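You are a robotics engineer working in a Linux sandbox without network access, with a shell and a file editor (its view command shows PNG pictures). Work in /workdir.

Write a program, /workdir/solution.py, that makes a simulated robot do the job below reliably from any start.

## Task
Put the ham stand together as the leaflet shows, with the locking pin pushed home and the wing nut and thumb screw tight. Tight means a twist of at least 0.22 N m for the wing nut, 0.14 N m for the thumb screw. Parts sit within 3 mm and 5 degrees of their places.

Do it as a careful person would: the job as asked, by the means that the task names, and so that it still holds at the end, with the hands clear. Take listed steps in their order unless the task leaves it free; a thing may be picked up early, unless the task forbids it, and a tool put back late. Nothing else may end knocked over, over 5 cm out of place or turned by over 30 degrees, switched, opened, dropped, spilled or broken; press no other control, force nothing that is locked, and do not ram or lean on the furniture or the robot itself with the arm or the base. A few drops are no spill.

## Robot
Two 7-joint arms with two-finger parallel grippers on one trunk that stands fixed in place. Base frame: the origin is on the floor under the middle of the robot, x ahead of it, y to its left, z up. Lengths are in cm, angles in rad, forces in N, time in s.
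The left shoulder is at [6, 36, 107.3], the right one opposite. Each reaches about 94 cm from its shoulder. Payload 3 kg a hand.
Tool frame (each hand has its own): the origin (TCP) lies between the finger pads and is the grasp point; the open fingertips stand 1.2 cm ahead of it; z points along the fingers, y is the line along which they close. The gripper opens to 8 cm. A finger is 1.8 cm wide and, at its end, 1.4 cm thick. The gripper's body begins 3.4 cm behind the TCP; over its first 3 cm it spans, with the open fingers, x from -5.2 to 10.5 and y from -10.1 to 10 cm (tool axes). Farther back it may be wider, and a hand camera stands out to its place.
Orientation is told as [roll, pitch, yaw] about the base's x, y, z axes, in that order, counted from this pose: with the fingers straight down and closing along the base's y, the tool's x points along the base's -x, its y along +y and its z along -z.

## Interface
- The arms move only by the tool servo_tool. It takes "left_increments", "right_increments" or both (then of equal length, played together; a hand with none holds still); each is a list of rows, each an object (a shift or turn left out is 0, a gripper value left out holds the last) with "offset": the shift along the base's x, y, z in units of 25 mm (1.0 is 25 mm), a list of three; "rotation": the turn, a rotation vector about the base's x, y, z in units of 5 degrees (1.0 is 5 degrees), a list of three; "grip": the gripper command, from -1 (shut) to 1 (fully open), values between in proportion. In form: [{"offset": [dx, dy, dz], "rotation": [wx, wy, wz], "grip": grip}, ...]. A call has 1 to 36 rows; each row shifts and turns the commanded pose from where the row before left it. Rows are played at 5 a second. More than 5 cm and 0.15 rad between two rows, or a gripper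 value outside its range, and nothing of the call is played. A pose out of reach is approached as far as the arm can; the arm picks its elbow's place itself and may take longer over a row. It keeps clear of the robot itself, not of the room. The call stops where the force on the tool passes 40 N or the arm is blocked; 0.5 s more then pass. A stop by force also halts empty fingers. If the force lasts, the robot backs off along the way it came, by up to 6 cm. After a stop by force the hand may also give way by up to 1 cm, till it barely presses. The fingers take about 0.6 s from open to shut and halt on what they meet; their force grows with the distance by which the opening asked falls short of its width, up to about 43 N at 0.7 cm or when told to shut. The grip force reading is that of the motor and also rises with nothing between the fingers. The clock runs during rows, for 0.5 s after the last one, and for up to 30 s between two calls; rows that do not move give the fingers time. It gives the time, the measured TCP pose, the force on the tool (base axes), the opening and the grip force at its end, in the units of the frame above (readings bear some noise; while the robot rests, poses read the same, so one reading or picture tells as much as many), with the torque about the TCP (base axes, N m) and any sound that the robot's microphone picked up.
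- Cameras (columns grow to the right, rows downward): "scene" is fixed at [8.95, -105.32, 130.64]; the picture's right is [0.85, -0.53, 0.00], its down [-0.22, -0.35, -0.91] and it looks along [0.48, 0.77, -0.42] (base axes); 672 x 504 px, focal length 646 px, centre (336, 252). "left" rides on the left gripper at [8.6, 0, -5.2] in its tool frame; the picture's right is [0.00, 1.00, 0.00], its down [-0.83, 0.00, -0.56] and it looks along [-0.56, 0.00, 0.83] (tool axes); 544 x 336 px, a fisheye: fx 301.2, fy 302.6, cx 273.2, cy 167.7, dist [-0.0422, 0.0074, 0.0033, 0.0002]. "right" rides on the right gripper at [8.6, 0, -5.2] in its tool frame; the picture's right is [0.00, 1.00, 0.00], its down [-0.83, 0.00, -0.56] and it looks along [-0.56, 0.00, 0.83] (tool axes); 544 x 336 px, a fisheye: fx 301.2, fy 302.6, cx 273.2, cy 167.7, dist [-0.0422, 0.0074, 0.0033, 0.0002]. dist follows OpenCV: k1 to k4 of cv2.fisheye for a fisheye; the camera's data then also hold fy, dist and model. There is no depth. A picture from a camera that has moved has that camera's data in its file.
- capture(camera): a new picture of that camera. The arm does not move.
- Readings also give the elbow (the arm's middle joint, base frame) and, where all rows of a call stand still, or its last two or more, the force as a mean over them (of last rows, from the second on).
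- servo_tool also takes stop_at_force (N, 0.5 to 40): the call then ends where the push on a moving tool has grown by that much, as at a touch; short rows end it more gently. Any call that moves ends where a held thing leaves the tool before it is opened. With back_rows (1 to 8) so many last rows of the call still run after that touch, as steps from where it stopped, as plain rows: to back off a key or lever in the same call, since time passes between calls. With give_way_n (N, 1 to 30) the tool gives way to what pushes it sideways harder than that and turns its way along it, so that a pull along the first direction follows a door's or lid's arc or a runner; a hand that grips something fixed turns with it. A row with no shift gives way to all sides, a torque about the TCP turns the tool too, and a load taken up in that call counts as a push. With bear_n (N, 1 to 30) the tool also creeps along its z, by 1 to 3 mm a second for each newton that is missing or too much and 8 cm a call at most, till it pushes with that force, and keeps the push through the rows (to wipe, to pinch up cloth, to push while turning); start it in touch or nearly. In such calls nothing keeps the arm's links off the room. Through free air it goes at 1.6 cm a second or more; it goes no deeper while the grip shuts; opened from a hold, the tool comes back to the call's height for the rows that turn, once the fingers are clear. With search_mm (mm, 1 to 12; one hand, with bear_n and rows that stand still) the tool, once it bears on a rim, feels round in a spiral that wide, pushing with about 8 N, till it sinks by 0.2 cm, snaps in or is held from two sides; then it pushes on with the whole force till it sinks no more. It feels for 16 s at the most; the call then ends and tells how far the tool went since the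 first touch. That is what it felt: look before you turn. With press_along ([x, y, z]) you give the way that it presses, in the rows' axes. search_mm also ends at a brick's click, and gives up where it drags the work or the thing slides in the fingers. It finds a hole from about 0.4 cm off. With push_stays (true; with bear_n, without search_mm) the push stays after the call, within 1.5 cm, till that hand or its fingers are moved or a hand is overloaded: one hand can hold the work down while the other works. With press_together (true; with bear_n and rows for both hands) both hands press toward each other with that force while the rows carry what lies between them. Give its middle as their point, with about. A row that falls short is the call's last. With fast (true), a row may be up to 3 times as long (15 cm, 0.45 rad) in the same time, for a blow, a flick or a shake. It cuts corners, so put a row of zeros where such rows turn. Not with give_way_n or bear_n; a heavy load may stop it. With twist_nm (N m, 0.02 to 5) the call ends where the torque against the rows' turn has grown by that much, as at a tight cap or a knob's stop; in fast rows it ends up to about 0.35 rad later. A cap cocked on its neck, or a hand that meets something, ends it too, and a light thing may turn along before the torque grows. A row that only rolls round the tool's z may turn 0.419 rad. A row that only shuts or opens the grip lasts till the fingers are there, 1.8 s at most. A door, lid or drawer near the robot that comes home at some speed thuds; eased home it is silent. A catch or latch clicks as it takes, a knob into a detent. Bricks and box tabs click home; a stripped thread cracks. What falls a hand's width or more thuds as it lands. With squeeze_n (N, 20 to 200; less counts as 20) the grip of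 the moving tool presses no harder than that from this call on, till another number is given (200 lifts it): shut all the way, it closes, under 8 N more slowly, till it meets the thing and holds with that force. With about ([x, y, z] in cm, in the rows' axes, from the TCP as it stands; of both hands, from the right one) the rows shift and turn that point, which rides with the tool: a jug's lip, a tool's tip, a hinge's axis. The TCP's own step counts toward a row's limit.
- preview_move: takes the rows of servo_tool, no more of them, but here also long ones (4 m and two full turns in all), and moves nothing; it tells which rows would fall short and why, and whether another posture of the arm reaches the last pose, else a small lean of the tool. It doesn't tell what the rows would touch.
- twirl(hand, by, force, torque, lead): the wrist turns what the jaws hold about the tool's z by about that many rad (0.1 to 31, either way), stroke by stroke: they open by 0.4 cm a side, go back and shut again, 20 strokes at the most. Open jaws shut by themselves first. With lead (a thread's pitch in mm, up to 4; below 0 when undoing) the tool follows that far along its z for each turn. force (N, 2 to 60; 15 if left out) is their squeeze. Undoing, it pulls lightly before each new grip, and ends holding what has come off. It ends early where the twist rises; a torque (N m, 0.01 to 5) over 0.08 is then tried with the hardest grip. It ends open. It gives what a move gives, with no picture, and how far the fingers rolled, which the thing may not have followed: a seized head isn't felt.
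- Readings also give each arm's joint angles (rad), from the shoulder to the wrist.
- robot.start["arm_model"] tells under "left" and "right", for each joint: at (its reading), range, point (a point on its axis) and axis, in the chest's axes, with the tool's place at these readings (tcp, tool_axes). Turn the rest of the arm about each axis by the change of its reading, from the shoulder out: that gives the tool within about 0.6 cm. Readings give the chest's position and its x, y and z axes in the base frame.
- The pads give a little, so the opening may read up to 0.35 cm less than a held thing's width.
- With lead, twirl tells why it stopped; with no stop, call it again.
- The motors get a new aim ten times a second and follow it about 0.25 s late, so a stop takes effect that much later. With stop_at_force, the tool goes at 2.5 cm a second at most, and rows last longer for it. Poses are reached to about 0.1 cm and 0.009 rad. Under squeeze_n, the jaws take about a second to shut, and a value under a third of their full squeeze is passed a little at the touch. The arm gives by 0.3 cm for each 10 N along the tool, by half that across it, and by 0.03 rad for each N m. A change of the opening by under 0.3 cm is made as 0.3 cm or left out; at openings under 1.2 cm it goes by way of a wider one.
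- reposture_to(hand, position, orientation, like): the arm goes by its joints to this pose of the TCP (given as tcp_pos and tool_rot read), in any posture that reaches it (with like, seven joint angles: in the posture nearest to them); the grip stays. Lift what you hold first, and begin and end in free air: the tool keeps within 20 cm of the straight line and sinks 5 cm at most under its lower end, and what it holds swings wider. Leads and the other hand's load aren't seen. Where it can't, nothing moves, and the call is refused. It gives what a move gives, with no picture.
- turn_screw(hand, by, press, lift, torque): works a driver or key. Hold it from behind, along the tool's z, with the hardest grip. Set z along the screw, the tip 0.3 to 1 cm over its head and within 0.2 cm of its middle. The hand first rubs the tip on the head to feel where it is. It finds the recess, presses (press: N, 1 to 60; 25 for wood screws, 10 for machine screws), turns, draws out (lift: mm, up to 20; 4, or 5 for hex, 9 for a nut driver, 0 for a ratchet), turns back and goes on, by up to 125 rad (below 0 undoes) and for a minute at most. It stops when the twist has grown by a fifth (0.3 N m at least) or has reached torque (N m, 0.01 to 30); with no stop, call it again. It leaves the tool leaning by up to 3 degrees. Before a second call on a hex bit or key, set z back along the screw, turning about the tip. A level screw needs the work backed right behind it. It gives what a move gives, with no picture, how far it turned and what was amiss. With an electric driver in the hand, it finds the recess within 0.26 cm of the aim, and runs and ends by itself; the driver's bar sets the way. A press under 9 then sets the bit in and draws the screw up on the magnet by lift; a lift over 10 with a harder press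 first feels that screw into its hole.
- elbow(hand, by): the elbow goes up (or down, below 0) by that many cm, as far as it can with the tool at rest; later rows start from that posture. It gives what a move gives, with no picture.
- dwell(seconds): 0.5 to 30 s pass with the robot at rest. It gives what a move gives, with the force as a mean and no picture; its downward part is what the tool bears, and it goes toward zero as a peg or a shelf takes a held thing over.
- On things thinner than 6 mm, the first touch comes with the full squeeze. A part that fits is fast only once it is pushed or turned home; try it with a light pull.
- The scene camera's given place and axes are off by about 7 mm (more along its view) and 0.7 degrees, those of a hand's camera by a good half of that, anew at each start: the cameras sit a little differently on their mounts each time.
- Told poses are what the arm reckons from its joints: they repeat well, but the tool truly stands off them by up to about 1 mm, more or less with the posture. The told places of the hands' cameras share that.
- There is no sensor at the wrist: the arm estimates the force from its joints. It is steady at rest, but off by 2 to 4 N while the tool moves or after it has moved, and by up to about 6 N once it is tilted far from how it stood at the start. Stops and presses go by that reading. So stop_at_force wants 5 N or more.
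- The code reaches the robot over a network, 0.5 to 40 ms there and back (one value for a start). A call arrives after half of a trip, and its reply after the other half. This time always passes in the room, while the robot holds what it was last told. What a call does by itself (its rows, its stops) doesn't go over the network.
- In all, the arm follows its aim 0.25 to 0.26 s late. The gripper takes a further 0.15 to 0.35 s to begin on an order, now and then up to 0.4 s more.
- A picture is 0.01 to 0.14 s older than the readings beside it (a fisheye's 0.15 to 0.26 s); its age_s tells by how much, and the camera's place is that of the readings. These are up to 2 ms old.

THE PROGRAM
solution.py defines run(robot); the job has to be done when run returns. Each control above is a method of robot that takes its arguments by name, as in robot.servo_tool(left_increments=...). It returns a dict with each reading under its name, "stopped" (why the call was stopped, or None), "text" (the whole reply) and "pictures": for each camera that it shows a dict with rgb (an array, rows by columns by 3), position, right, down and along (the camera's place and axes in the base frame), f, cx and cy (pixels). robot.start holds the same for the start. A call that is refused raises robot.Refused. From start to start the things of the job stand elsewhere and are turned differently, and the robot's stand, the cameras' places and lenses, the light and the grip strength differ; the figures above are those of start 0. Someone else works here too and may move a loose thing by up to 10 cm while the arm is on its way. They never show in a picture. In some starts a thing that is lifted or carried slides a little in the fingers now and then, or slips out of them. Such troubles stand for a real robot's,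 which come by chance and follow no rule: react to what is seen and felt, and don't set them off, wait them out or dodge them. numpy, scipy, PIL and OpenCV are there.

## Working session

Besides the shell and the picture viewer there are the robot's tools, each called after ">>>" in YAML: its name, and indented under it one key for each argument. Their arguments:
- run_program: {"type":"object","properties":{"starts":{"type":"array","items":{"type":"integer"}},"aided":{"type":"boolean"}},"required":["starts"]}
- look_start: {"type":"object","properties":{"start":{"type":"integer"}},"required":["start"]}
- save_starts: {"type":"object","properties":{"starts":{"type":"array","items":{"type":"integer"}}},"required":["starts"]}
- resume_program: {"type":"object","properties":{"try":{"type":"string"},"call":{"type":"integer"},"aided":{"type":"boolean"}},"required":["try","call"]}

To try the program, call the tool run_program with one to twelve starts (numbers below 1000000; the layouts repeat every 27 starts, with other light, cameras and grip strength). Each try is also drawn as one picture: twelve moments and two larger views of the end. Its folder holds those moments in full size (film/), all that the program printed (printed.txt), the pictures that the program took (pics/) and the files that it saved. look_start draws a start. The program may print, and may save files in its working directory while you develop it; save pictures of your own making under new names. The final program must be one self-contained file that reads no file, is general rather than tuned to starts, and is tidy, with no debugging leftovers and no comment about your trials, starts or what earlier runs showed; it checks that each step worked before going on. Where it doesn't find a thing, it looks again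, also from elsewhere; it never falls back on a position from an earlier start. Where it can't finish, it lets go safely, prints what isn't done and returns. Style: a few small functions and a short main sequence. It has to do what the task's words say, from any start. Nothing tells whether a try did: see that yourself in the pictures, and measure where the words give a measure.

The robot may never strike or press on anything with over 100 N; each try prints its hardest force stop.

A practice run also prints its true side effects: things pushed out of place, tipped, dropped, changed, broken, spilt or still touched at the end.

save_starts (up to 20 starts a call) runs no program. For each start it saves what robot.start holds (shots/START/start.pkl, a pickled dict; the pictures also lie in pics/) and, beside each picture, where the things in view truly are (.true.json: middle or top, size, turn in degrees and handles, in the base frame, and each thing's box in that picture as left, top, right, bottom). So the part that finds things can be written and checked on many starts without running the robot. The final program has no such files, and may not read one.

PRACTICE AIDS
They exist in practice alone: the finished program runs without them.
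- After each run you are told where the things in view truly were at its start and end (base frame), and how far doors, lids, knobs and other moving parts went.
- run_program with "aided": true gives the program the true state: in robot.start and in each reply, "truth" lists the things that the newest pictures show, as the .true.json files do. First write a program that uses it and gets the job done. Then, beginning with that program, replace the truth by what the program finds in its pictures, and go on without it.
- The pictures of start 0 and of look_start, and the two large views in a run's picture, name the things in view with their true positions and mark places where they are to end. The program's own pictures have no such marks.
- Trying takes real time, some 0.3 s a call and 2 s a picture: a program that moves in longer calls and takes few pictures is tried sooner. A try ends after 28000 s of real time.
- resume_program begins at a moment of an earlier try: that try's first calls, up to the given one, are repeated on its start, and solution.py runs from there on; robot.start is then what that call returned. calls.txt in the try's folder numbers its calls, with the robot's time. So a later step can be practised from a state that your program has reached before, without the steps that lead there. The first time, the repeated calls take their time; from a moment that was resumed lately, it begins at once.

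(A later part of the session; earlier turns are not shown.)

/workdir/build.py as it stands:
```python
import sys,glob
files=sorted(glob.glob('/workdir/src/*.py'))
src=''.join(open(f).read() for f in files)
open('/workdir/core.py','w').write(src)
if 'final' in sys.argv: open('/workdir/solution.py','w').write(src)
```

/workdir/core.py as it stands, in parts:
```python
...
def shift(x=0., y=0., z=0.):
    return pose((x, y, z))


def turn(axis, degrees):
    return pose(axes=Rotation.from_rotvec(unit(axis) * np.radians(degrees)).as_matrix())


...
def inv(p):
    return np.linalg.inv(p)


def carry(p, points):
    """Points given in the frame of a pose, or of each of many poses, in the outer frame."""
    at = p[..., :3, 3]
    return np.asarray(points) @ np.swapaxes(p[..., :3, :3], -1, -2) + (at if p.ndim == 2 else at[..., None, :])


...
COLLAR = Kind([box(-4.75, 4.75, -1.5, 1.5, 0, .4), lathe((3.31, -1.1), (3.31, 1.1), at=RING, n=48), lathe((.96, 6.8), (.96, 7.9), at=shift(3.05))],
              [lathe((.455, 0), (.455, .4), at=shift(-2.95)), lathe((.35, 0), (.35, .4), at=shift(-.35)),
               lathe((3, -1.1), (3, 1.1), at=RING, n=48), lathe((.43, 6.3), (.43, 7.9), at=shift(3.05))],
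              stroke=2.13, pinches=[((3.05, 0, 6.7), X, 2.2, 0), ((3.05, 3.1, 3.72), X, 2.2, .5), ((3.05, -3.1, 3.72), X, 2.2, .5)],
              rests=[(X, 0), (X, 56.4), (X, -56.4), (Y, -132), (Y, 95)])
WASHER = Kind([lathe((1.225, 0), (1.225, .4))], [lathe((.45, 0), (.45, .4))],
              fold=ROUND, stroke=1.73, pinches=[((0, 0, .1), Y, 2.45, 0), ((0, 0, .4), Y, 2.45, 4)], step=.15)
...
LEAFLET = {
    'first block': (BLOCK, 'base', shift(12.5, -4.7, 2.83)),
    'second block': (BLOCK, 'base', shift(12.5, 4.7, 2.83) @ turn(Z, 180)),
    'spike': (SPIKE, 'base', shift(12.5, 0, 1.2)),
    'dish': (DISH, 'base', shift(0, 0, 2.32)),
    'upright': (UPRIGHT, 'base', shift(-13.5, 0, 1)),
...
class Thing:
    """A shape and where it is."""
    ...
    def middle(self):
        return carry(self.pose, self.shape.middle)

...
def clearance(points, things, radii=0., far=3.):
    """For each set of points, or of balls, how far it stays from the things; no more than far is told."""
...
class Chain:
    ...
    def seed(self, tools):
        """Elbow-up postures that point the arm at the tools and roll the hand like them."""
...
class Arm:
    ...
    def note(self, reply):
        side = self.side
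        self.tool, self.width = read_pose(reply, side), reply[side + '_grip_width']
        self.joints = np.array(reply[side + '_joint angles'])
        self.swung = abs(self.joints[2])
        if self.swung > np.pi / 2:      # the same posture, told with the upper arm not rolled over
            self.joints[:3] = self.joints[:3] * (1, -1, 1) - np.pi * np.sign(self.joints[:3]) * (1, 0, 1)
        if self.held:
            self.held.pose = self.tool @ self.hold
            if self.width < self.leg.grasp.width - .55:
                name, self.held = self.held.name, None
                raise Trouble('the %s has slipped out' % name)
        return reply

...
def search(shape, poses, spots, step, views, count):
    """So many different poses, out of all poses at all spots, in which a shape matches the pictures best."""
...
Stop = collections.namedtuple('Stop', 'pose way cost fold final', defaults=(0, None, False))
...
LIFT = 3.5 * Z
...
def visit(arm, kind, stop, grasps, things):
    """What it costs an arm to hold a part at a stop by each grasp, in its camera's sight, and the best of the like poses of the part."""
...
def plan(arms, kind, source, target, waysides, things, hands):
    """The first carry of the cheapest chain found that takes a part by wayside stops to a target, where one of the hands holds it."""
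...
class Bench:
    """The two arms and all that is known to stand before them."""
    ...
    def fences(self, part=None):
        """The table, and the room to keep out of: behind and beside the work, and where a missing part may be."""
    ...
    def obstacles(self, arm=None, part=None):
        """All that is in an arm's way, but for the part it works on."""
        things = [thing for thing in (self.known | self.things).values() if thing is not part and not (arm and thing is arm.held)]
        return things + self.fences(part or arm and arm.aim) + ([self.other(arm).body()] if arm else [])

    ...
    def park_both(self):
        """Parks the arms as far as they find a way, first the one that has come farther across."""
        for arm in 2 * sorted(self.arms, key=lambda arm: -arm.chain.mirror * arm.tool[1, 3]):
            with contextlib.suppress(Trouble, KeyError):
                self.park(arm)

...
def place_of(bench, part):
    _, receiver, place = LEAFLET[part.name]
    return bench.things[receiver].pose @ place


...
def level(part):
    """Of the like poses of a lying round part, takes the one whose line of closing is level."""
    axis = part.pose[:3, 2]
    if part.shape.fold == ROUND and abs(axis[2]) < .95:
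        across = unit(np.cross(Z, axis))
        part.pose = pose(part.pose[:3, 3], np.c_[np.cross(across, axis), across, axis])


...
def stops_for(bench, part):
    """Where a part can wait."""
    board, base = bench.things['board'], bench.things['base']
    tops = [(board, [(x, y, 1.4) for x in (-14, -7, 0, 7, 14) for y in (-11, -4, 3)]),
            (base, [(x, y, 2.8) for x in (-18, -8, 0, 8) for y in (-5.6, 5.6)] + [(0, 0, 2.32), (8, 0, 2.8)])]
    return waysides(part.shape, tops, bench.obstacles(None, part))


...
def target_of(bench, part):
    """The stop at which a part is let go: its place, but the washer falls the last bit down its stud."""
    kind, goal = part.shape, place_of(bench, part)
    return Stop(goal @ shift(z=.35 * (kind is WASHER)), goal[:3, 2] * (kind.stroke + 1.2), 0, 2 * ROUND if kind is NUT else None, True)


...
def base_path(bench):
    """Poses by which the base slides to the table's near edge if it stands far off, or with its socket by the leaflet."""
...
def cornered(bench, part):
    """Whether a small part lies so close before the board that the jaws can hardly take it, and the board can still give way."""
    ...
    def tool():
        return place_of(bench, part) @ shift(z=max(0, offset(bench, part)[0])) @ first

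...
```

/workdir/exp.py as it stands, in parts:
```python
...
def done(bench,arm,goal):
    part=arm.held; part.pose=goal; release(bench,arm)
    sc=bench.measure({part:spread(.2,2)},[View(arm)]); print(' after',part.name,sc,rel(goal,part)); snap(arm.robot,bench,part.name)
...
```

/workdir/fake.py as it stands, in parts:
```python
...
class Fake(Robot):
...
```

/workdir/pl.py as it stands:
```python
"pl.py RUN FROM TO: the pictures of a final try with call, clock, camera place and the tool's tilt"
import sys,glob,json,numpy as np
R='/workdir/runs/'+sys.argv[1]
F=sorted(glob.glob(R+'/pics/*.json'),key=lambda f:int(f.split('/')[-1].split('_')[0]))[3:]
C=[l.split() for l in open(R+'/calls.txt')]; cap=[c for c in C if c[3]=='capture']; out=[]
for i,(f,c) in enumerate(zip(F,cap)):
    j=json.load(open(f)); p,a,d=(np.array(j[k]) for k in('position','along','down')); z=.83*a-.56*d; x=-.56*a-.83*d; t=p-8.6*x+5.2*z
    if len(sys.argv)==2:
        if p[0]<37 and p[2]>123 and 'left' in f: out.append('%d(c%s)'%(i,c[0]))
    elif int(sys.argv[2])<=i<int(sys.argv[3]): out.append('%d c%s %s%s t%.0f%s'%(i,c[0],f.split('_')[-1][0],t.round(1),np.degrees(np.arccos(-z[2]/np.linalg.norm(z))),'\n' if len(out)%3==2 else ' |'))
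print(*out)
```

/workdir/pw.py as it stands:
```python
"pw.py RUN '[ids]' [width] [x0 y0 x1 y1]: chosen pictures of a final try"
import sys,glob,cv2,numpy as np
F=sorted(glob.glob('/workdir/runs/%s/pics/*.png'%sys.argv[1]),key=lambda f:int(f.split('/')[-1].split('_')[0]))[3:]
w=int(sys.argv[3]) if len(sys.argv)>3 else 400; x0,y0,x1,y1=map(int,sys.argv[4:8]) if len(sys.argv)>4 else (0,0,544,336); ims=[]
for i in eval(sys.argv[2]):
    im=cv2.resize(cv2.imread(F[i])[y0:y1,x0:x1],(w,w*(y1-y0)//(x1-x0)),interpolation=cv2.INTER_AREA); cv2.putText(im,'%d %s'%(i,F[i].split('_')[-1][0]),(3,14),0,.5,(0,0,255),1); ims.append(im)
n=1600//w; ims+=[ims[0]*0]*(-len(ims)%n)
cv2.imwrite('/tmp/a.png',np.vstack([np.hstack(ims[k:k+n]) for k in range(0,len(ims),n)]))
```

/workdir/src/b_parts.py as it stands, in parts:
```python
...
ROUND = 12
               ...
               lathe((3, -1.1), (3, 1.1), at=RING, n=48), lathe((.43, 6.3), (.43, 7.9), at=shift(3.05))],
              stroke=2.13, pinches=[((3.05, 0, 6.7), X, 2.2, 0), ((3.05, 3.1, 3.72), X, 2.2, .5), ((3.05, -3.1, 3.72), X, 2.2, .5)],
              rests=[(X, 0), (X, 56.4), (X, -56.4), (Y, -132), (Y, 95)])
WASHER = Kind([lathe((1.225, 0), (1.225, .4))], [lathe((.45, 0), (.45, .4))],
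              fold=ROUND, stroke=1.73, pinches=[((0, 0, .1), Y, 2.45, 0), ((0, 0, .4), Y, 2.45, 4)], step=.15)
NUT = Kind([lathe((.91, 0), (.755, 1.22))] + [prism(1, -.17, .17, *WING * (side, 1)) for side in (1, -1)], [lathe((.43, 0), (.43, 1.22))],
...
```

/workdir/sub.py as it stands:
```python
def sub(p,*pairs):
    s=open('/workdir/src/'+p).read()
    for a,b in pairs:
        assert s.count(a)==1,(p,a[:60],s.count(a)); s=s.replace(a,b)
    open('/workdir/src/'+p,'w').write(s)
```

View /workdir/runs/045_start316/film.png

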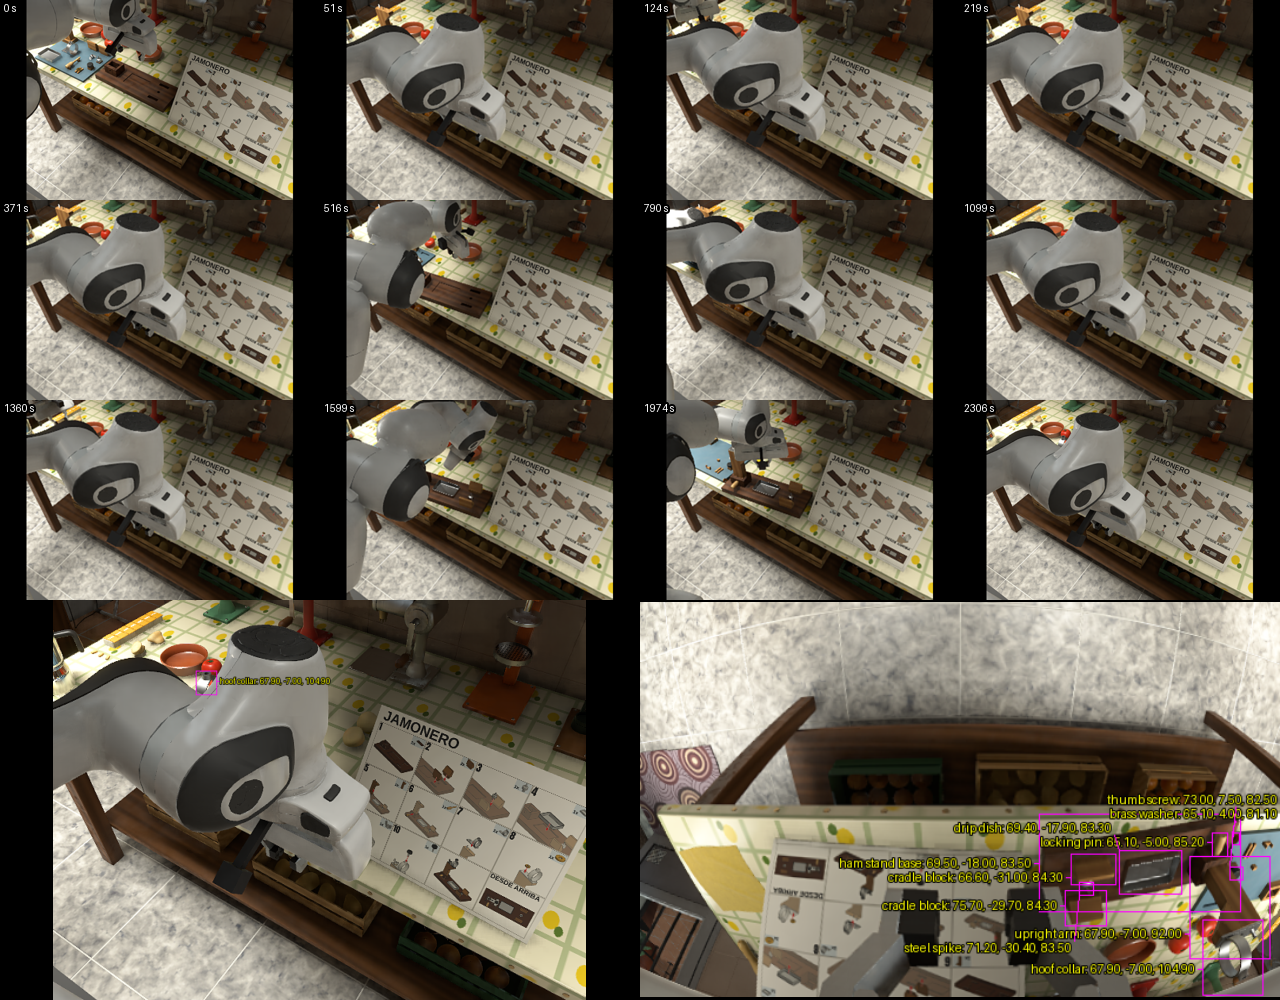

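```bash
cd /workdir; python pl.py 045_start316 96 132 | cut -c1-200; python pw.py 045_start316 "[101,102,103,116,117,118,119,120,121,124,126,128]" 400
```

```text
96 c492 r[ 67.5  -4.  105.6] t0 | 97 c498 l[76.  23.4 91.8] t15 | 98 c506 l[76.9 23.5 91.9] t15
 99 c509 l[ 68.2 -10.1 111.4] t15 | 100 c512 l[ 68.1 -10.  110.4] t15 | 101 c523 l[ 67.1 -10.1 111.4] t15
 102 c529 r[68.5 11.2 87.1] t1 | 103 c537 r[68.5 11.2 87.2] t1 | 104 c545 l[ 43.9  23.2 119.9] t0
 105 c547 r[ 43.9 -24.8 120. ] t0 | 106 c551 l[ 71.9  21.8 100.2] t0 | 107 c554 l[ 76.4  21.8 100.7] t15
 108 c557 l[ 81.   20.4 100.2] t0 | 109 c561 l[ 75.8  17.3 100.1] t0 | 110 c565 r[ 65.6 -21.1 101.7] t0
 111 c568 r[ 73.1 -21.3 101.8] t0 | 112 c572 r[ 70.5 -22.9 101.7] t30 | 113 c575 r[ 57.3 -13.4 103.8] t15
 114 c578 r[ 69.1  -3.3 111.6] t0 | 115 c581 r[ 65.7  -0.8 111. ] t15 | 116 c584 r[ 66.   -3.9 111.6] t0
 117 c588 l[67.7  6.2 87.3] t15 | 118 c591 l[65.   4.2 88.1] t15 | 119 c594 l[66.   5.8 87.8] t30
 120 c598 r[ 76.  -16.   89.7] t30 | 121 c601 r[ 75.9 -16.1  89.7] t30 | 122 c604 r[ 76.  -16.1  89.8] t31
 123 c608 l[64.7 20.8 86.6] t15 | 124 c611 l[62.9 24.4 87.2] t0 | 125 c614 l[60.7 21.9 87.2] t0
 126 c618 r[ 89.9 -22.5  89.5] t30 | 127 c621 r[ 90.  -20.1  90.4] t30 | 128 c624 r[ 90.  -20.1  90.6] t30
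 129 c627 r[ 65.6  -8.1 114.1] t15 | 130 c630 r[ 67.7  -6.8 114.5] t0 | 131 c635 l[ 44.  27. 120.] t0
```

View /tmp/a.png

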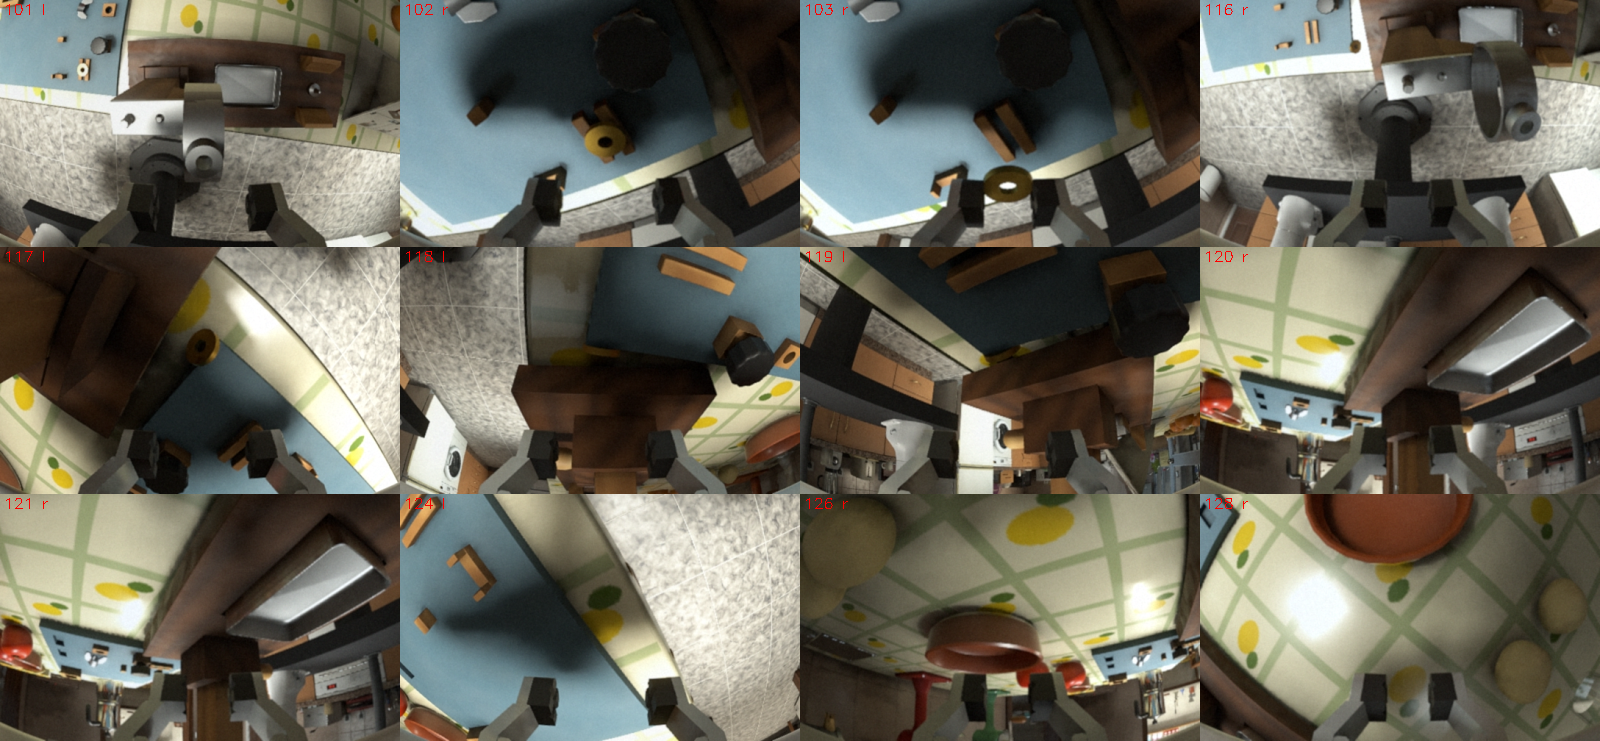

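```bash
cd /workdir; export OMP_NUM_THREADS=1; cat fake.py | head -40; cat > mc.py <<'E'
"offline: share of random resting poses in which a dropped part can be grasped.  mc.py PARTS LAYOUTS"
from fake import *
import warnings; warnings.simplefilter('ignore')
def scene(s,name):
    robot=Fake(s); b=Bench(robot); seed(b,s); CUR['bench']=b
    path=base_path(b)
    if path: b.things['base'].pose=path[-1]
    for n in LEAFLET:
        if n==name: break
        b.things[n].pose=place_of(b,b.things[n]); b.done.append(n)
    b.park_both(); return b
def drop(b,part,rng):
    "a steady rest near the way from the holder to the place; half of them slide on till they touch something"
    k=part.shape; others=[t for t in b.things.values() if t is not part]
    a,c=part.middle[:2],place_of(b,part)[:2,3]
    while 1:
        xy=a+(c-a)*rng.uniform(0,1)**1.5+rng.normal(size=2)*3.5
        if carry(inv(b.first[0]),np.r_[xy,80])[1]<-15: continue
        rest=turn(Z,rng.uniform(0,360))@k.rests[rng.integers(len(k.rests) if k is not WASHER else 1)]
        free=lambda at:clearance(carry(at,k.skin)[None]+.08*Z,others)[0]>0
        for h in (0,1.4,2.32,2.44,2.8):
            at=shift(*xy,80+h)@rest
            if free(at): break
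        else: continue
        P=carry(at,k.skin); feet=P[P[:,2]<P[:,2].min()+.1]
        held=lambda d:h==0 or np.mean(clearance((feet+d-.2*Z)[:,None],others)<0)>.8
        if not held(0*Z): continue
        if rng.random()<.5:
            w=turn(Z,rng.uniform(0,360))[:3,0]*.1; d=0*Z
            for _ in range(40):
                if not free(shift(*d+w)@at) or not held(d+w) or carry(inv(b.first[0]),np.r_[xy,80]+d)[1]<-15: break
                d=d+w
            at=shift(*d)@at
        return at,h
if __name__=='__main__':
  for name in [n for n in LEAFLET if n[:3] in sys.argv[1]]:
    bad=[];N=0
    for s in map(int,sys.argv[2:]):
        b=scene(s,name); part=b.things[name]; home=part.pose; rng=np.random.default_rng(s)
        for i in range(15):
            part.pose=home; part.pose,h=drop(b,part,rng); level(part); N+=1
            c=min(visit(arm,part.shape,Stop(part.pose,LIFT),part.shape.grasps,b.obstacles(None,part))[0].min() for arm in b.arms)
            if c>30: bad.append('%d/%d h%.1f %s%s'%(s,i,h,carry(inv(b.first[0]),part.middle)[:2].round(),'C'*cornered(b,part)))
    print(name,len(bad),'of',N,*bad,flush=True)
E
(python mc.py was,win,spi,fir 0 2 3 19 > /tmp/o1.txt 2>&1 & python mc.py thu,pin,col,dis,upr 0 2 3 19 > /tmp/o2.txt 2>&1; wait); cat /tmp/o1.txt /tmp/o2.txt | cut -c1-700
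```

```text
"dev only: kinematic stand-in for the robot; no pictures"
from harness import *
import harness
class Fake(Robot):
    class Refused(Exception): pass
    def __init__(s,k):
        s.start=pickle.load(open(f'/workdir/shots/{k}/start.pkl','rb')); s.s={a:b for a,b in s.start.items() if a not in('pictures','arm_model')}; s.n=0; s.truth={}; s.rows=0; s.last=s.s
        s.ch={h:Chain(s.start,h) for h in('left','right')}; s.want=0; s.worst=(9,None)
        for h,c in s.ch.items(): c.low,c.high=np.transpose(s.start['arm_model'][h]['range'])+[[.03],[-.03]]; c.low[3]=.5
    def dwell(s,**k): s.n+=1; return dict(s.s,stopped=None,text='')
    def capture(s,camera): s.n+=1; return dict(text='',pictures={camera:s.start['pictures'][camera]})
    def servo_tool(s,about=None,**k):
        s.n+=1
        for h,c in s.ch.items():
            rows=k.get(h+'_increments'); 
            if not rows: continue
            assert len(rows)<=36
            T=read_pose(s.s,h); q=np.array(s.s[h+'_joint angles']); s.rows+=len(rows)
            for r in rows:
                st=np.r_[np.array(r.get('offset',(0,0,0)))*2.5,np.radians(r.get('rotation',(0,0,0)))*5]
                assert np.linalg.norm(st[:3])<5 and np.linalg.norm(st[3:])<.42
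                T=nudge(T,st); q=c.solve(T[None],q,pull=0,rounds=3)[0][0]
                if 'grip' in r: s.s[h+'_grip_width']=max((r['grip']+1)*4,s.want-.08 if r['grip']<=-1 else 0)
            T=c.forward(q[None])[0][0]; s.s[h+'_tcp_pos']=list(T[:3,3]); s.s[h+'_tool_rot']=list(Rotation.from_matrix((T@turn(Y,180))[:3,:3]).as_euler('xyz')); s.s[h+'_joint angles']=list(q)
        return dict(s.s,stopped=None,text='')
core.fit=lambda loose,*a,**k:np.ones(len(loose))*.5
def fromsnap(run,n):
    k=int(glob.glob('/workdir/runs/%s*'%run)[0].split('start')[-1]); robot=Fake(k%27); bench=unsnap(robot,run,n)
    for a in bench.arms:
        h=a.side; robot.s.update({h+'_tcp_pos':list(a.tool[:3,3]),h+'_tool_rot':list(Rotation.from_matrix((a.tool@turn(Y,180))[:3,:3]).as_euler('xyz')),h+'_joint angles':list(a.joints),h+'_grip_width':a.width})
    return robot,bench
Fake.twirl=lambda s,**k:dict(s.s,stopped='twist',text='twist')
def _rep(s,hand,position,orientation,like):
    s.n+=1; CUR.__setitem__('txt',CUR.get('txt','')+'~'); T=s.ch[hand].forward(np.array([like]))[0][0]
    s.s.update({hand+'_tcp_pos':list(T[:3,3]),hand+'_tool_rot':list(Rotation.from_matrix((T@turn(Y,180))[:3,:3]).as_euler('xyz')),hand+'_joint angles':list(like)})
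    return dict(s.s,stopped=None,text='')
Fake.reposture_to=_rep
first block 10 of 60 2/3 h0.0 [24.  9.] 2/6 h0.0 [ 8. 20.] 2/7 h0.0 [22.  7.] 3/3 h0.0 [50. -8.] 3/9 h0.0 [29. 12.] 3/14 h0.0 [15. 19.] 19/0 h0.0 [22.  7.] 19/2 h0.0 [28.  1.] 19/6 h0.0 [22.  3.] 19/12 h0.0 [27.  0.]
spike 13 of 60 0/1 h2.8 [52.  0.] 0/2 h2.8 [29.  1.] 0/9 h1.4 [17. -1.] 0/12 h2.8 [52. -4.] 2/1 h2.8 [20. -3.] 2/8 h2.8 [29. -9.] 2/9 h2.8 [27. -7.] 2/13 h1.4 [11. -1.] 3/1 h1.4 [17.  3.] 3/11 h2.8 [32.  5.] 19/5 h0.0 [27.  6.] 19/6 h1.4 [14. -0.] 19/8 h0.0 [35.  0.]
washer 25 of 60 0/0 h0.0 [ 19. -11.] 0/1 h0.0 [20. -9.] 0/2 h0.0 [19. -5.] 0/3 h1.4 [15. -6.] 0/5 h2.8 [24. -8.] 0/6 h2.8 [33. -2.] 0/7 h2.8 [26.  2.] 0/8 h2.8 [22. -3.] 0/10 h0.0 [19. -4.] 0/12 h0.0 [19. -5.] 0/13 h2.8 [22. -5.] 2/4 h2.4 [35. -9.] 2/5 h2.8 [29. -7.] 2/8 h2.8 [ 23. -11.] 2/11 h1.4 [16. -6.] 2/12 h2.8 [50. -3.] 3/2 h2.8 [23. -4.] 3/3 h1.4 [11. -5.] 19/1 h2.8 [21. -7.] 19/3 h1.4 [10. -5.] 19/7 h1.4 [13. -7.] 19/9 h2.8 [28. -4.] 19/12 h0.0 [ 19. -11.] 19/13 h2.8 [25. -4.] 19/14 h2.8 [21. -6.]
wing nut 17 of 60 0/9 h0.0 [19. -1.] 0/14 h2.8 [22.  0.] 2/1 h2.8 [53. -2.] 2/2 h2.8 [30. -9.] 2/6 h2.8 [ 29. -10.] 2/9 h2.4 [41. -7.] 2/11 h2.8 [ 30. -11.] 3/0 h0.0 [19. -8.] 3/1 h0.0 [ 20. -11.] 3/5 h2.8 [25. -3.] 3/10 h2.8 [32.  1.] 3/12 h2.8 [25. -5.] 19/1 h0.0 [19. -7.] 19/4 h1.4 [15.  4.] 19/9 h2.8 [22. -2.] 19/10 h0.0 [22.  4.] 19/11 h1.4 [13. -0.]
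dish 0 of 60
upright 1 of 60 3/3 h0.0 [-12.  18.]
pin 15 of 60 0/0 h1.4 [ 6. -5.] 0/2 h2.8 [28.  1.] 0/5 h1.4 [ 8. -6.] 0/9 h1.4 [ 8. -5.] 0/11 h2.8 [29.  2.] 2/1 h1.4 [ 5. -6.] 2/2 h1.4 [15. -7.] 2/11 h2.8 [46. -9.] 3/0 h1.4 [18. 11.] 3/1 h1.4 [12.  2.] 3/12 h1.4 [ 5. -6.] 3/14 h1.4 [ 8. -2.] 19/3 h1.4 [ 8. -6.] 19/4 h2.8 [25. -3.] 19/6 h1.4 [ 0. -5.]
collar 25 of 60 0/2 h1.4 [-5. -4.] 0/3 h1.4 [-1. -3.] 0/5 h1.4 [14.  0.] 0/6 h1.4 [-5.  4.] 0/10 h1.4 [-5. -1.] 0/12 h1.4 [-1. -0.] 0/14 h1.4 [-14.   1.] 2/1 h1.4 [-1.  2.] 2/5 h1.4 [-5.  2.] 2/8 h1.4 [-5. -4.] 2/9 h1.4 [0. 6.] 2/10 h1.4 [-1. -3.] 2/11 h1.4 [-0. -2.] 2/12 h1.4 [2. 1.] 2/14 h1.4 [ 4. -1.] 3/2 h1.4 [ 9. -2.] 3/3 h1.4 [-3. -1.] 3/4 h1.4 [-0.  2.] 3/11 h1.4 [-2. -7.] 3/14 h1.4 [1. 4.] 19/3 h1.4 [-12.  -6.] 19/5 h1.4 [-3.  1.] 19/6 h1.4 [-2.  1.] 19/8 h2.8 [18. -9.] 19/10 h1.4 [ 2. -1.]
thumb screw 10 of 60 0/8 h2.8 [34.  1.] 0/9 h0.0 [26.  6.] 3/0 h0.0 [ 19. -11.] 3/11 h1.4 [16. -2.] 3/14 h2.8 [22. -2.] 19/0 h2.8 [29. -4.] 19/2 h2.8 [ 20. -10.] 19/6 h2.8 [28. -4.] 19/8 h1.4 [17. -7.] 19/12 h2.8 [24. -3.]
```

```bash
cd /workdir; grep -H "slipped" runs/*/printed.txt | sed 's/runs.//; s/.printed.txt//; s/Trouble: the//; s/has slipped out//' | tr '\n' ';' | cut -c1-1800; echo; cat > q.py <<'E'
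import glob,re
for f in sorted(glob.glob('runs/*/trace.txt')):
    L=open(f).read().split('\n')
    for i,l in enumerate(L):
        m=re.search('Trouble: the (.*) has slipped',l)
        if m:
            n=m.group(1); g=lambda ls,w:next((x[15:].strip() for x in ls if w in x),'')
            pick=g(L[i::-1],'pick '+n); at=g(L[i:],'   at '); cl=[x[15:].strip()[len(n)+7:] for x in L[i:i+60] if 'close '+n in x][:3]
            print(f[5:17],n,'|',re.sub(':\d+','',at).split('install')[-1][:50],'|',g(L[i:],'arm '+('left' if 'left' in pick else 'right'))[4:30],'|',cl)
E
python q.py 2>/dev/null | cut -c1-220
```

```text
029_start1:564 Trouble with the washer: the washer ;029_start10:131 Trouble with the second block: the second block ;029_start10:830 Trouble with the washer: the washer ;033_start10:399  washer ;035_start133:331  pin ;035_start141:598  wing nut ;036_start159:408  dish ;038_start203: spike ;038_start212: second block ;039_start217:110  second block ;039_start225:111  first block ;039_start225:323  first block ;039_start225:482  second block ;039_start226:189  spike ;039_start236:82  first block ;040_start246: dish ;040_start246: dish ;040_start253: first block ;040_start255: first block ;040_start261: wing nut ;040_start262: dish ;043_start295:143  upright ;045_start305: dish ;045_start307: upright ;045_start316: first block ;045_start316: washer ;045_start322: first block ;045_start322: collar ;

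033_start10/ washer |  stand_in offer fetch pick move follow play note |  | ['0.26 [64.6 15.8 81.4]', '0.32 [ 88.3 -35.1  80. ]', '0.22 [56.9  4.1 79.7]']
035_start133 pin |  lock push_home bear play note |  | ['0.54 [ 60.5 -38.9  85.3]']
035_start141 wing nut |  spin_on bear play note |  | ['0.39 [ 72.8  -8.9 102.6]', '0.22 [80.8 -5.4 80.9]', '0.23 [82.  -3.3 83.6]']
036_start159 dish |  stand_in offer hover travel travel follow play no |  | ['0.18 [49.6 28.6 80.6]', '0.33 [54.8 28.3 77.8]', '0.31 [53.8 35.3 78.1]']
039_start217 second block |  stand_in offer fetch pick move follow play note |  | ['0.55 [76.8  2.6 82.2]']
039_start225 first block |  stand_in offer hover travel travel follow play no |  | ['0.23 [ 67.7 -36.9  91.2]', '0.35 [ 75.7 -29.2  84.4]', '0.3 [ 54.  -31.8  84.6]']
039_start225 first block |  stand_in offer hover travel travel follow play no |  | ['0.48 [ 63.9 -38.4  84. ]']
039_start225 second block |  stand_in offer hover travel travel follow play no |  | ['0.52 [66.4 -8.6 84.5]']
039_start226 spike |  stand_in offer hover travel travel follow play no |  | ['0.61 [ 75.1 -19.3  82.3]']
039_start236 first block |  stand_in offer hover travel travel follow play no |  | ['0.55 [ 65.5 -42.1  84.5]']
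043_start295 upright |  stand_in offer fetch pick move follow play note | left [ 75.   20.  103.9] [ | []
```

```bash
cd /workdir; export OMP_NUM_THREADS=1; cat > q.py <<'E'
from mc import *
b=scene(0,'first block')
for name in ['first block','spike','dish','upright','pin','collar','washer','wing nut','thumb screw']:
    k=LEAFLET[name][0]; out=[]
    for rest in k.rests:
        c=[]
        for yaw in (0,100,200):
            at=shift(62,-5,80)@turn(Z,yaw)@rest; p=Thing('',k,at); level(p)
            cs=visit(b.arms[0],k,Stop(p.pose,LIFT),k.grasps,b.fences()[:1])[0]; c.append('%.0f/%d'%(cs.min(),np.isfinite(cs).sum()))
        out.append(' '.join(c))
    print(name,len(k.grasps),' | '.join(out))
E
python q.py
```

```text
first block 470 0/113 0/122 0/105 | 0/52 0/53 0/49 | 0/49 0/49 0/43 | 2/30 2/18 2/24 | 2/18 2/30 2/30
spike 72 0/21 0/21 0/21 | 0/27 0/30 0/30
dish 147 0/51 0/51 0/51
upright 527 0/177 0/150 0/166 | 0/106 0/103 0/75 | 0/89 0/83 0/100 | 0/59 0/21 0/27
pin 113 0/48 0/46 0/56
collar 238 0/77 0/84 0/72 | 0/70 0/77 0/69 | 0/72 0/74 0/67 | inf/0 inf/0 inf/0 | inf/0 inf/0 inf/0
washer 144 6/1 6/1 6/1
wing nut 506 2/29 2/30 2/29 | 0/72 0/72 0/70 | 4/24 4/24 4/24 | 4/14 4/14 4/14
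thumb screw 107 0/37 0/40 0/38 | 2/20 2/20 2/20 | 0/50 0/53 0/50
```

```bash
cd /workdir; export OMP_NUM_THREADS=1; cat > p.py <<'E'
from sub import sub
sub('b_parts.py',
('''              stroke=2.13, pinches=[((3.05, 0, 6.7), X, 2.2, 0), ((3.05, 3.1, 3.72), X, 2.2, .5), ((3.05, -3.1, 3.72), X, 2.2, .5)],
              rests=[(X, 0), (X, 56.4), (X, -56.4), (Y, -132), (Y, 95)])''',
'''              pinches=[((3.05, 0, 6.7), X, 2.2, 0), ((3.05, 3.1, 3.72), X, 2.2, .5), ((3.05, -3.1, 3.72), X, 2.2, .5),
                       ((3.05, 0, 3.72), Y, 6.62, 4), ((3.05, 0, 7.45), Y, 1.92, 6)],
              stroke=2.13, rests=[(X, 0), (X, 56.4), (X, -56.4), (Y, -132), (Y, 95)])'''),
('''              fold=ROUND, stroke=1.73, pinches=[((0, 0, .1), Y, 2.45, 0), ((0, 0, .4), Y, 2.45, 4)], step=.15)''',
'''              fold=ROUND, stroke=1.73, pinches=[((0, 0, .1), Y, 2.45, 0), ((0, 0, .4), Y, 2.45, 4), ((0, 0, .5), Y, 2.45, 9, .6)], step=.15)'''))
E
python p.py; python build.py; python q.py | grep "collar\|washer"; python - <<'E'
s=open('/workdir/mc.py').read()
s=s.replace("rest=turn(Z,rng.uniform(0,360))@k.rests[rng.integers(len(k.rests) if k is not WASHER else 1)]","ri=rng.integers(len(k.rests) if k is not WASHER else 1); CUR['ri']=ri; rest=turn(Z,rng.uniform(0,360)*(k is not WASHER))@k.rests[ri]")
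s=s.replace("bad.append('%d/%d h%.1f %s%s'%(s,i,h,","bad.append('%d/%d r%d h%.1f %s%s'%(s,i,CUR['ri'],h,")
s=s.replace("            if c>30:","            if c<=30 and os.environ.get('FULL'): c=plan(b.arms,part.shape,Stop(part.pose,LIFT),target_of(b,part),stops_for(b,part),b.obstacles(None,part),b.arms).cost; c=0 if c<1e9 else bad.append('CHAIN') or 99\n            if c>30:")
open('/workdir/mc.py','w').write(s)
E
(FULL=1 python mc.py was 0 2 3 19 > /tmp/o1.txt 2>&1 & FULL=1 python mc.py col 0 2 3 19 > /tmp/o2.txt 2>&1; wait); cat /tmp/o1.txt /tmp/o2.txt | cut -c1-700
```

```text
collar 318 0/95 0/103 0/92 | 0/70 0/77 0/69 | 0/72 0/74 0/67 | 5/26 4/19 4/22 | 4/6 6/12 4/12
washer 192 6/8 6/8 6/8
washer 13 of 60 0/1 r0 h0.0 [20. -9.] 0/2 r0 h0.0 [19. -5.] 0/4 r0 h2.8 [24. -8.] 0/5 r0 h2.8 [33. -2.] 0/6 r0 h2.8 [26.  2.] 0/7 r0 h2.8 [22. -3.] 0/12 r0 h2.8 [22. -5.] 2/4 r0 h2.4 [35. -9.] 2/8 r0 h2.8 [45. -6.] 2/9 r0 h2.4 [41. -7.] 19/9 r0 h2.8 [28. -4.] 19/12 r0 h0.0 [ 19. -11.] 19/13 r0 h2.8 [25. -4.]
collar 28 of 60 CHAIN 0/1 r3 h2.8 [18. -1.] CHAIN 0/3 r3 h1.4 [-4.  5.] 0/8 r4 h1.4 [4. 2.] CHAIN 0/13 r3 h1.4 [ 2. -3.] CHAIN 0/14 r3 h1.4 [1. 2.] CHAIN 2/4 r3 h1.4 [ 2. -0.] 2/7 r3 h2.8 [32. -5.] CHAIN 2/11 r3 h1.4 [-3. -1.] CHAIN 2/13 r4 h1.4 [6. 2.] CHAIN 3/9 r4 h1.4 [-7.  3.] CHAIN 3/10 r3 h1.4 [1. 6.] 19/0 r4 h1.4 [3. 1.] CHAIN 19/4 r3 h1.4 [-4. -6.] 19/8 r4 h2.8 [18. -9.] CHAIN 19/10 r4 h1.4 [-3.  5.] CHAIN 19/11 r3 h1.4 [-3.  6.]
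```

```bash
cd /workdir; export OMP_NUM_THREADS=1; cat > q.py <<'E'
from mc import *
b=scene(0,'collar'); k=COLLAR
ang=lambda g:int(round(np.degrees(np.arctan2(g.tool[0,2],-g.tool[2,2]))))
for w in (6.62,1.92): print(w,sorted(set(ang(g) for g in k.grasps if g.width==w)))
for ri in range(5):
    for yaw in (0,90,180,270):
        at=shift(62,-5,80)@turn(Z,yaw)@k.rests[ri]
        cs=visit(b.arms[0],k,Stop(at,LIFT),k.grasps,b.fences()[:1])[0]
        if ri in(0,3,4): print(ri,yaw,[(w,sorted(set(ang(g) for g,c in zip(k.grasps,cs) if g.width==w and c<40))) for w in (6.62,1.92)])
print([np.round(carry(r,k.corners)[:,2].max(),1) for r in k.rests],[np.round(carry(r,np.array([3.05,0,3.72]))[2],1) for r in k.rests])
E
python q.py
```

```text
6.62 [-180, -165, -150, -135, -120, -105, -90, -75, -60, -45, -30, 0, 30, 45, 60, 75, 90]
1.92 [-15, 0, 15]
0 0 [(6.62, [0, 30, 45, 60]), (1.92, [-15, 0, 15])]
0 90 [(6.62, [-60, -45, -30, 0, 30]), (1.92, [-15, 0, 15])]
0 180 [(6.62, [-60, -45, -30, 0, 30]), (1.92, [-15, 0, 15])]
0 270 [(6.62, [0, 30, 45, 60]), (1.92, [-15, 0, 15])]
3 0 [(6.62, [-150, -135, -120, -105, -90, -75, -60]), (1.92, [])]
3 90 [(6.62, [-180, -165, -150, -135, -120, -105]), (1.92, [])]
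3 180 [(6.62, [-180, -165, -150, -135, -120]), (1.92, [])]
3 270 [(6.62, [-165, -150, -135, -120, -105, -90, -75, -60]), (1.92, [])]
4 0 [(6.62, [75, 90]), (1.92, [])]
4 90 [(6.62, [45, 60, 75, 90]), (1.92, [])]
4 180 [(6.62, [45, 60, 75, 90]), (1.92, [])]
4 270 [(6.62, [60, 75, 90]), (1.92, [])]
[np.float64(7.9), np.float64(6.6), np.float64(6.6), np.float64(7.3), np.float64(9.5)] [np.float64(3.7), np.float64(3.3), np.float64(3.3), np.float64(3.6), np.float64(1.4)]
```

```bash
cd /workdir; export OMP_NUM_THREADS=1; cp keep/src_v3/b_parts.py src/b_parts.py; python build.py; (FULL=1 python mc.py was,spi,fir,dis 0 2 3 19 > /tmp/o1.txt 2>&1 & FULL=1 python mc.py win,thu,pin,upr 0 2 3 19 > /tmp/o2.txt 2>&1; wait); cat /tmp/o1.txt /tmp/o2.txt | cut -c1-900
```

```text
Still running in the background as job /tmp/bash_jobs.1000/647d60a99acd (pid 6274).
```

```bash
cd /workdir
ls /tmp/bash_jobs.1000/647d60a99acd; pgrep -af mc.py; cat /tmp/o1.txt /tmp/o2.txt | cut -c1-900
```

```text
pid
rc
stderr
stdout
waiter
first block 11 of 60 0/2 r2 h0.0 [22.  8.] 0/4 r3 h2.8 [30.  1.] 0/5 r3 h0.0 [33.  7.] 2/7 r1 h0.0 [22.  7.] 3/9 r3 h0.0 [40. -8.] 3/11 r2 h1.4 [9. 6.] 3/12 r2 h1.4 [10.  5.] 19/2 r4 h0.0 [25.  1.] 19/5 r1 h0.0 [25.  3.] 19/9 r1 h0.0 [34.  2.] 19/13 r3 h0.0 [13. 15.]
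spike 13 of 60 0/6 r1 h2.8 [57.  1.] CHAIN 0/8 r1 h2.8 [48. -5.] 0/12 r1 h2.8 [52. -4.] CHAIN 2/2 r1 h1.4 [15. -0.] 2/3 r1 h0.0 [25.  3.] 2/9 r1 h1.4 [15. -0.] 3/1 r1 h1.4 [17.  3.] 3/10 r1 h2.8 [32.  5.] 19/2 r1 h0.0 [27. -0.] 19/5 r1 h0.0 [27.  6.] 19/8 r1 h0.0 [35.  0.]
dish 0 of 60
washer 25 of 60 0/0 r0 h0.0 [ 19. -11.] 0/1 r0 h0.0 [20. -9.] 0/2 r0 h0.0 [19. -5.] 0/4 r0 h2.8 [24. -8.] 0/5 r0 h2.8 [33. -2.] 0/6 r0 h2.8 [26.  2.] 0/7 r0 h2.8 [22. -3.] 0/9 r0 h0.0 [19. -4.] 0/11 r0 h0.0 [19. -5.] 0/12 r0 h2.8 [22. -5.] 0/14 r0 h2.8 [22. -7.] 2/4 r0 h2.4 [35. -9.] 2/5 r0 h2.8 [29. -7.] 2/8 r0 h2.8 [45. -6.] 2/9 r0 h2.4 [41. -7.] 2/13 r0 h2.8 [ 40. -15.] 3/2 r0 h2.8 [23. -4.] 3/3 r0 h1.4 [11. -5.] 19/1 r0 h2.8 [21. -7.] 19/3 r0 h1.4 [10. -5.] 19/7 r0 h1.4 [13. -7.] 19/9 r0 h2.8 [28. -4.] 19/12 r0 h0.0 [ 19. -11.] 19/13 r0 h2.8 [25. -4.] 19/14 r0 h2.8 [21. -6.]
upright 7 of 60 3/2 r3 h0.0 [-7. 15.] CHAIN 19/0 r3 h1.4 [-2.  7.] CHAIN 19/7 r3 h1.4 [-4.  6.] CHAIN 19/10 r3 h1.4 [1. 7.]
pin 15 of 60 0/0 r0 h1.4 [ 6. -5.] 0/2 r0 h2.8 [28.  1.] 0/5 r0 h1.4 [ 8. -6.] 0/9 r0 h1.4 [ 8. -5.] 0/11 r0 h2.8 [29.  2.] 2/1 r0 h1.4 [ 5. -6.] 2/2 r0 h1.4 [15. -7.] 2/11 r0 h2.8 [46. -9.] 3/0 r0 h1.4 [18. 11.] 3/1 r0 h1.4 [12.  2.] 3/12 r0 h1.4 [ 5. -6.] 3/14 r0 h1.4 [ 8. -2.] 19/3 r0 h1.4 [ 8. -6.] 19/4 r0 h2.8 [25. -3.] 19/6 r0 h1.4 [ 0. -5.]
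wing nut 13 of 60 0/7 r3 h1.4 [17. -1.] 0/11 r3 h2.8 [21.  2.] 2/2 r2 h2.8 [ 48. -14.] 2/5 r0 h2.4 [ 41. -10.] 2/9 r1 h2.8 [ 31. -12.] 2/13 r2 h2.4 [40. -8.] 2/14 r0 h2.8 [ 23. -10.] 3/1 r2 h2.8 [21.  3.] 3/3 r0 h0.0 [ 19. -10.] 3/10 r2 h1.4 [16. -7.] 19/0 r3 h2.8 [ 26. -15.] 19/4 r2 h0.0 [21.  1.] 19/9 r1 h1.4 [ 6. -0.]
thumb screw 13 of 60 0/0 r0 h2.8 [21. -4.] 0/2 r2 h2.8 [30.  3.] 0/6 r1 h2.8 [33.  0.] 0/8 r2 h0.0 [23.  6.] 3/2 r2 h2.8 [23. -4.] 3/6 r0 h2.8 [30. -5.] 3/11 r0 h1.4 [16.  5.] 3/12 r1 h2.8 [31.  1.] 19/2 r2 h2.8 [21. -6.] 19/8 r2 h2.8 [34. -3.] 19/9 r1 h2.8 [24. -4.] 19/11 r2 h2.8 [ 31. -14.] 19/13 r1 h2.8 [29. -4.]
```

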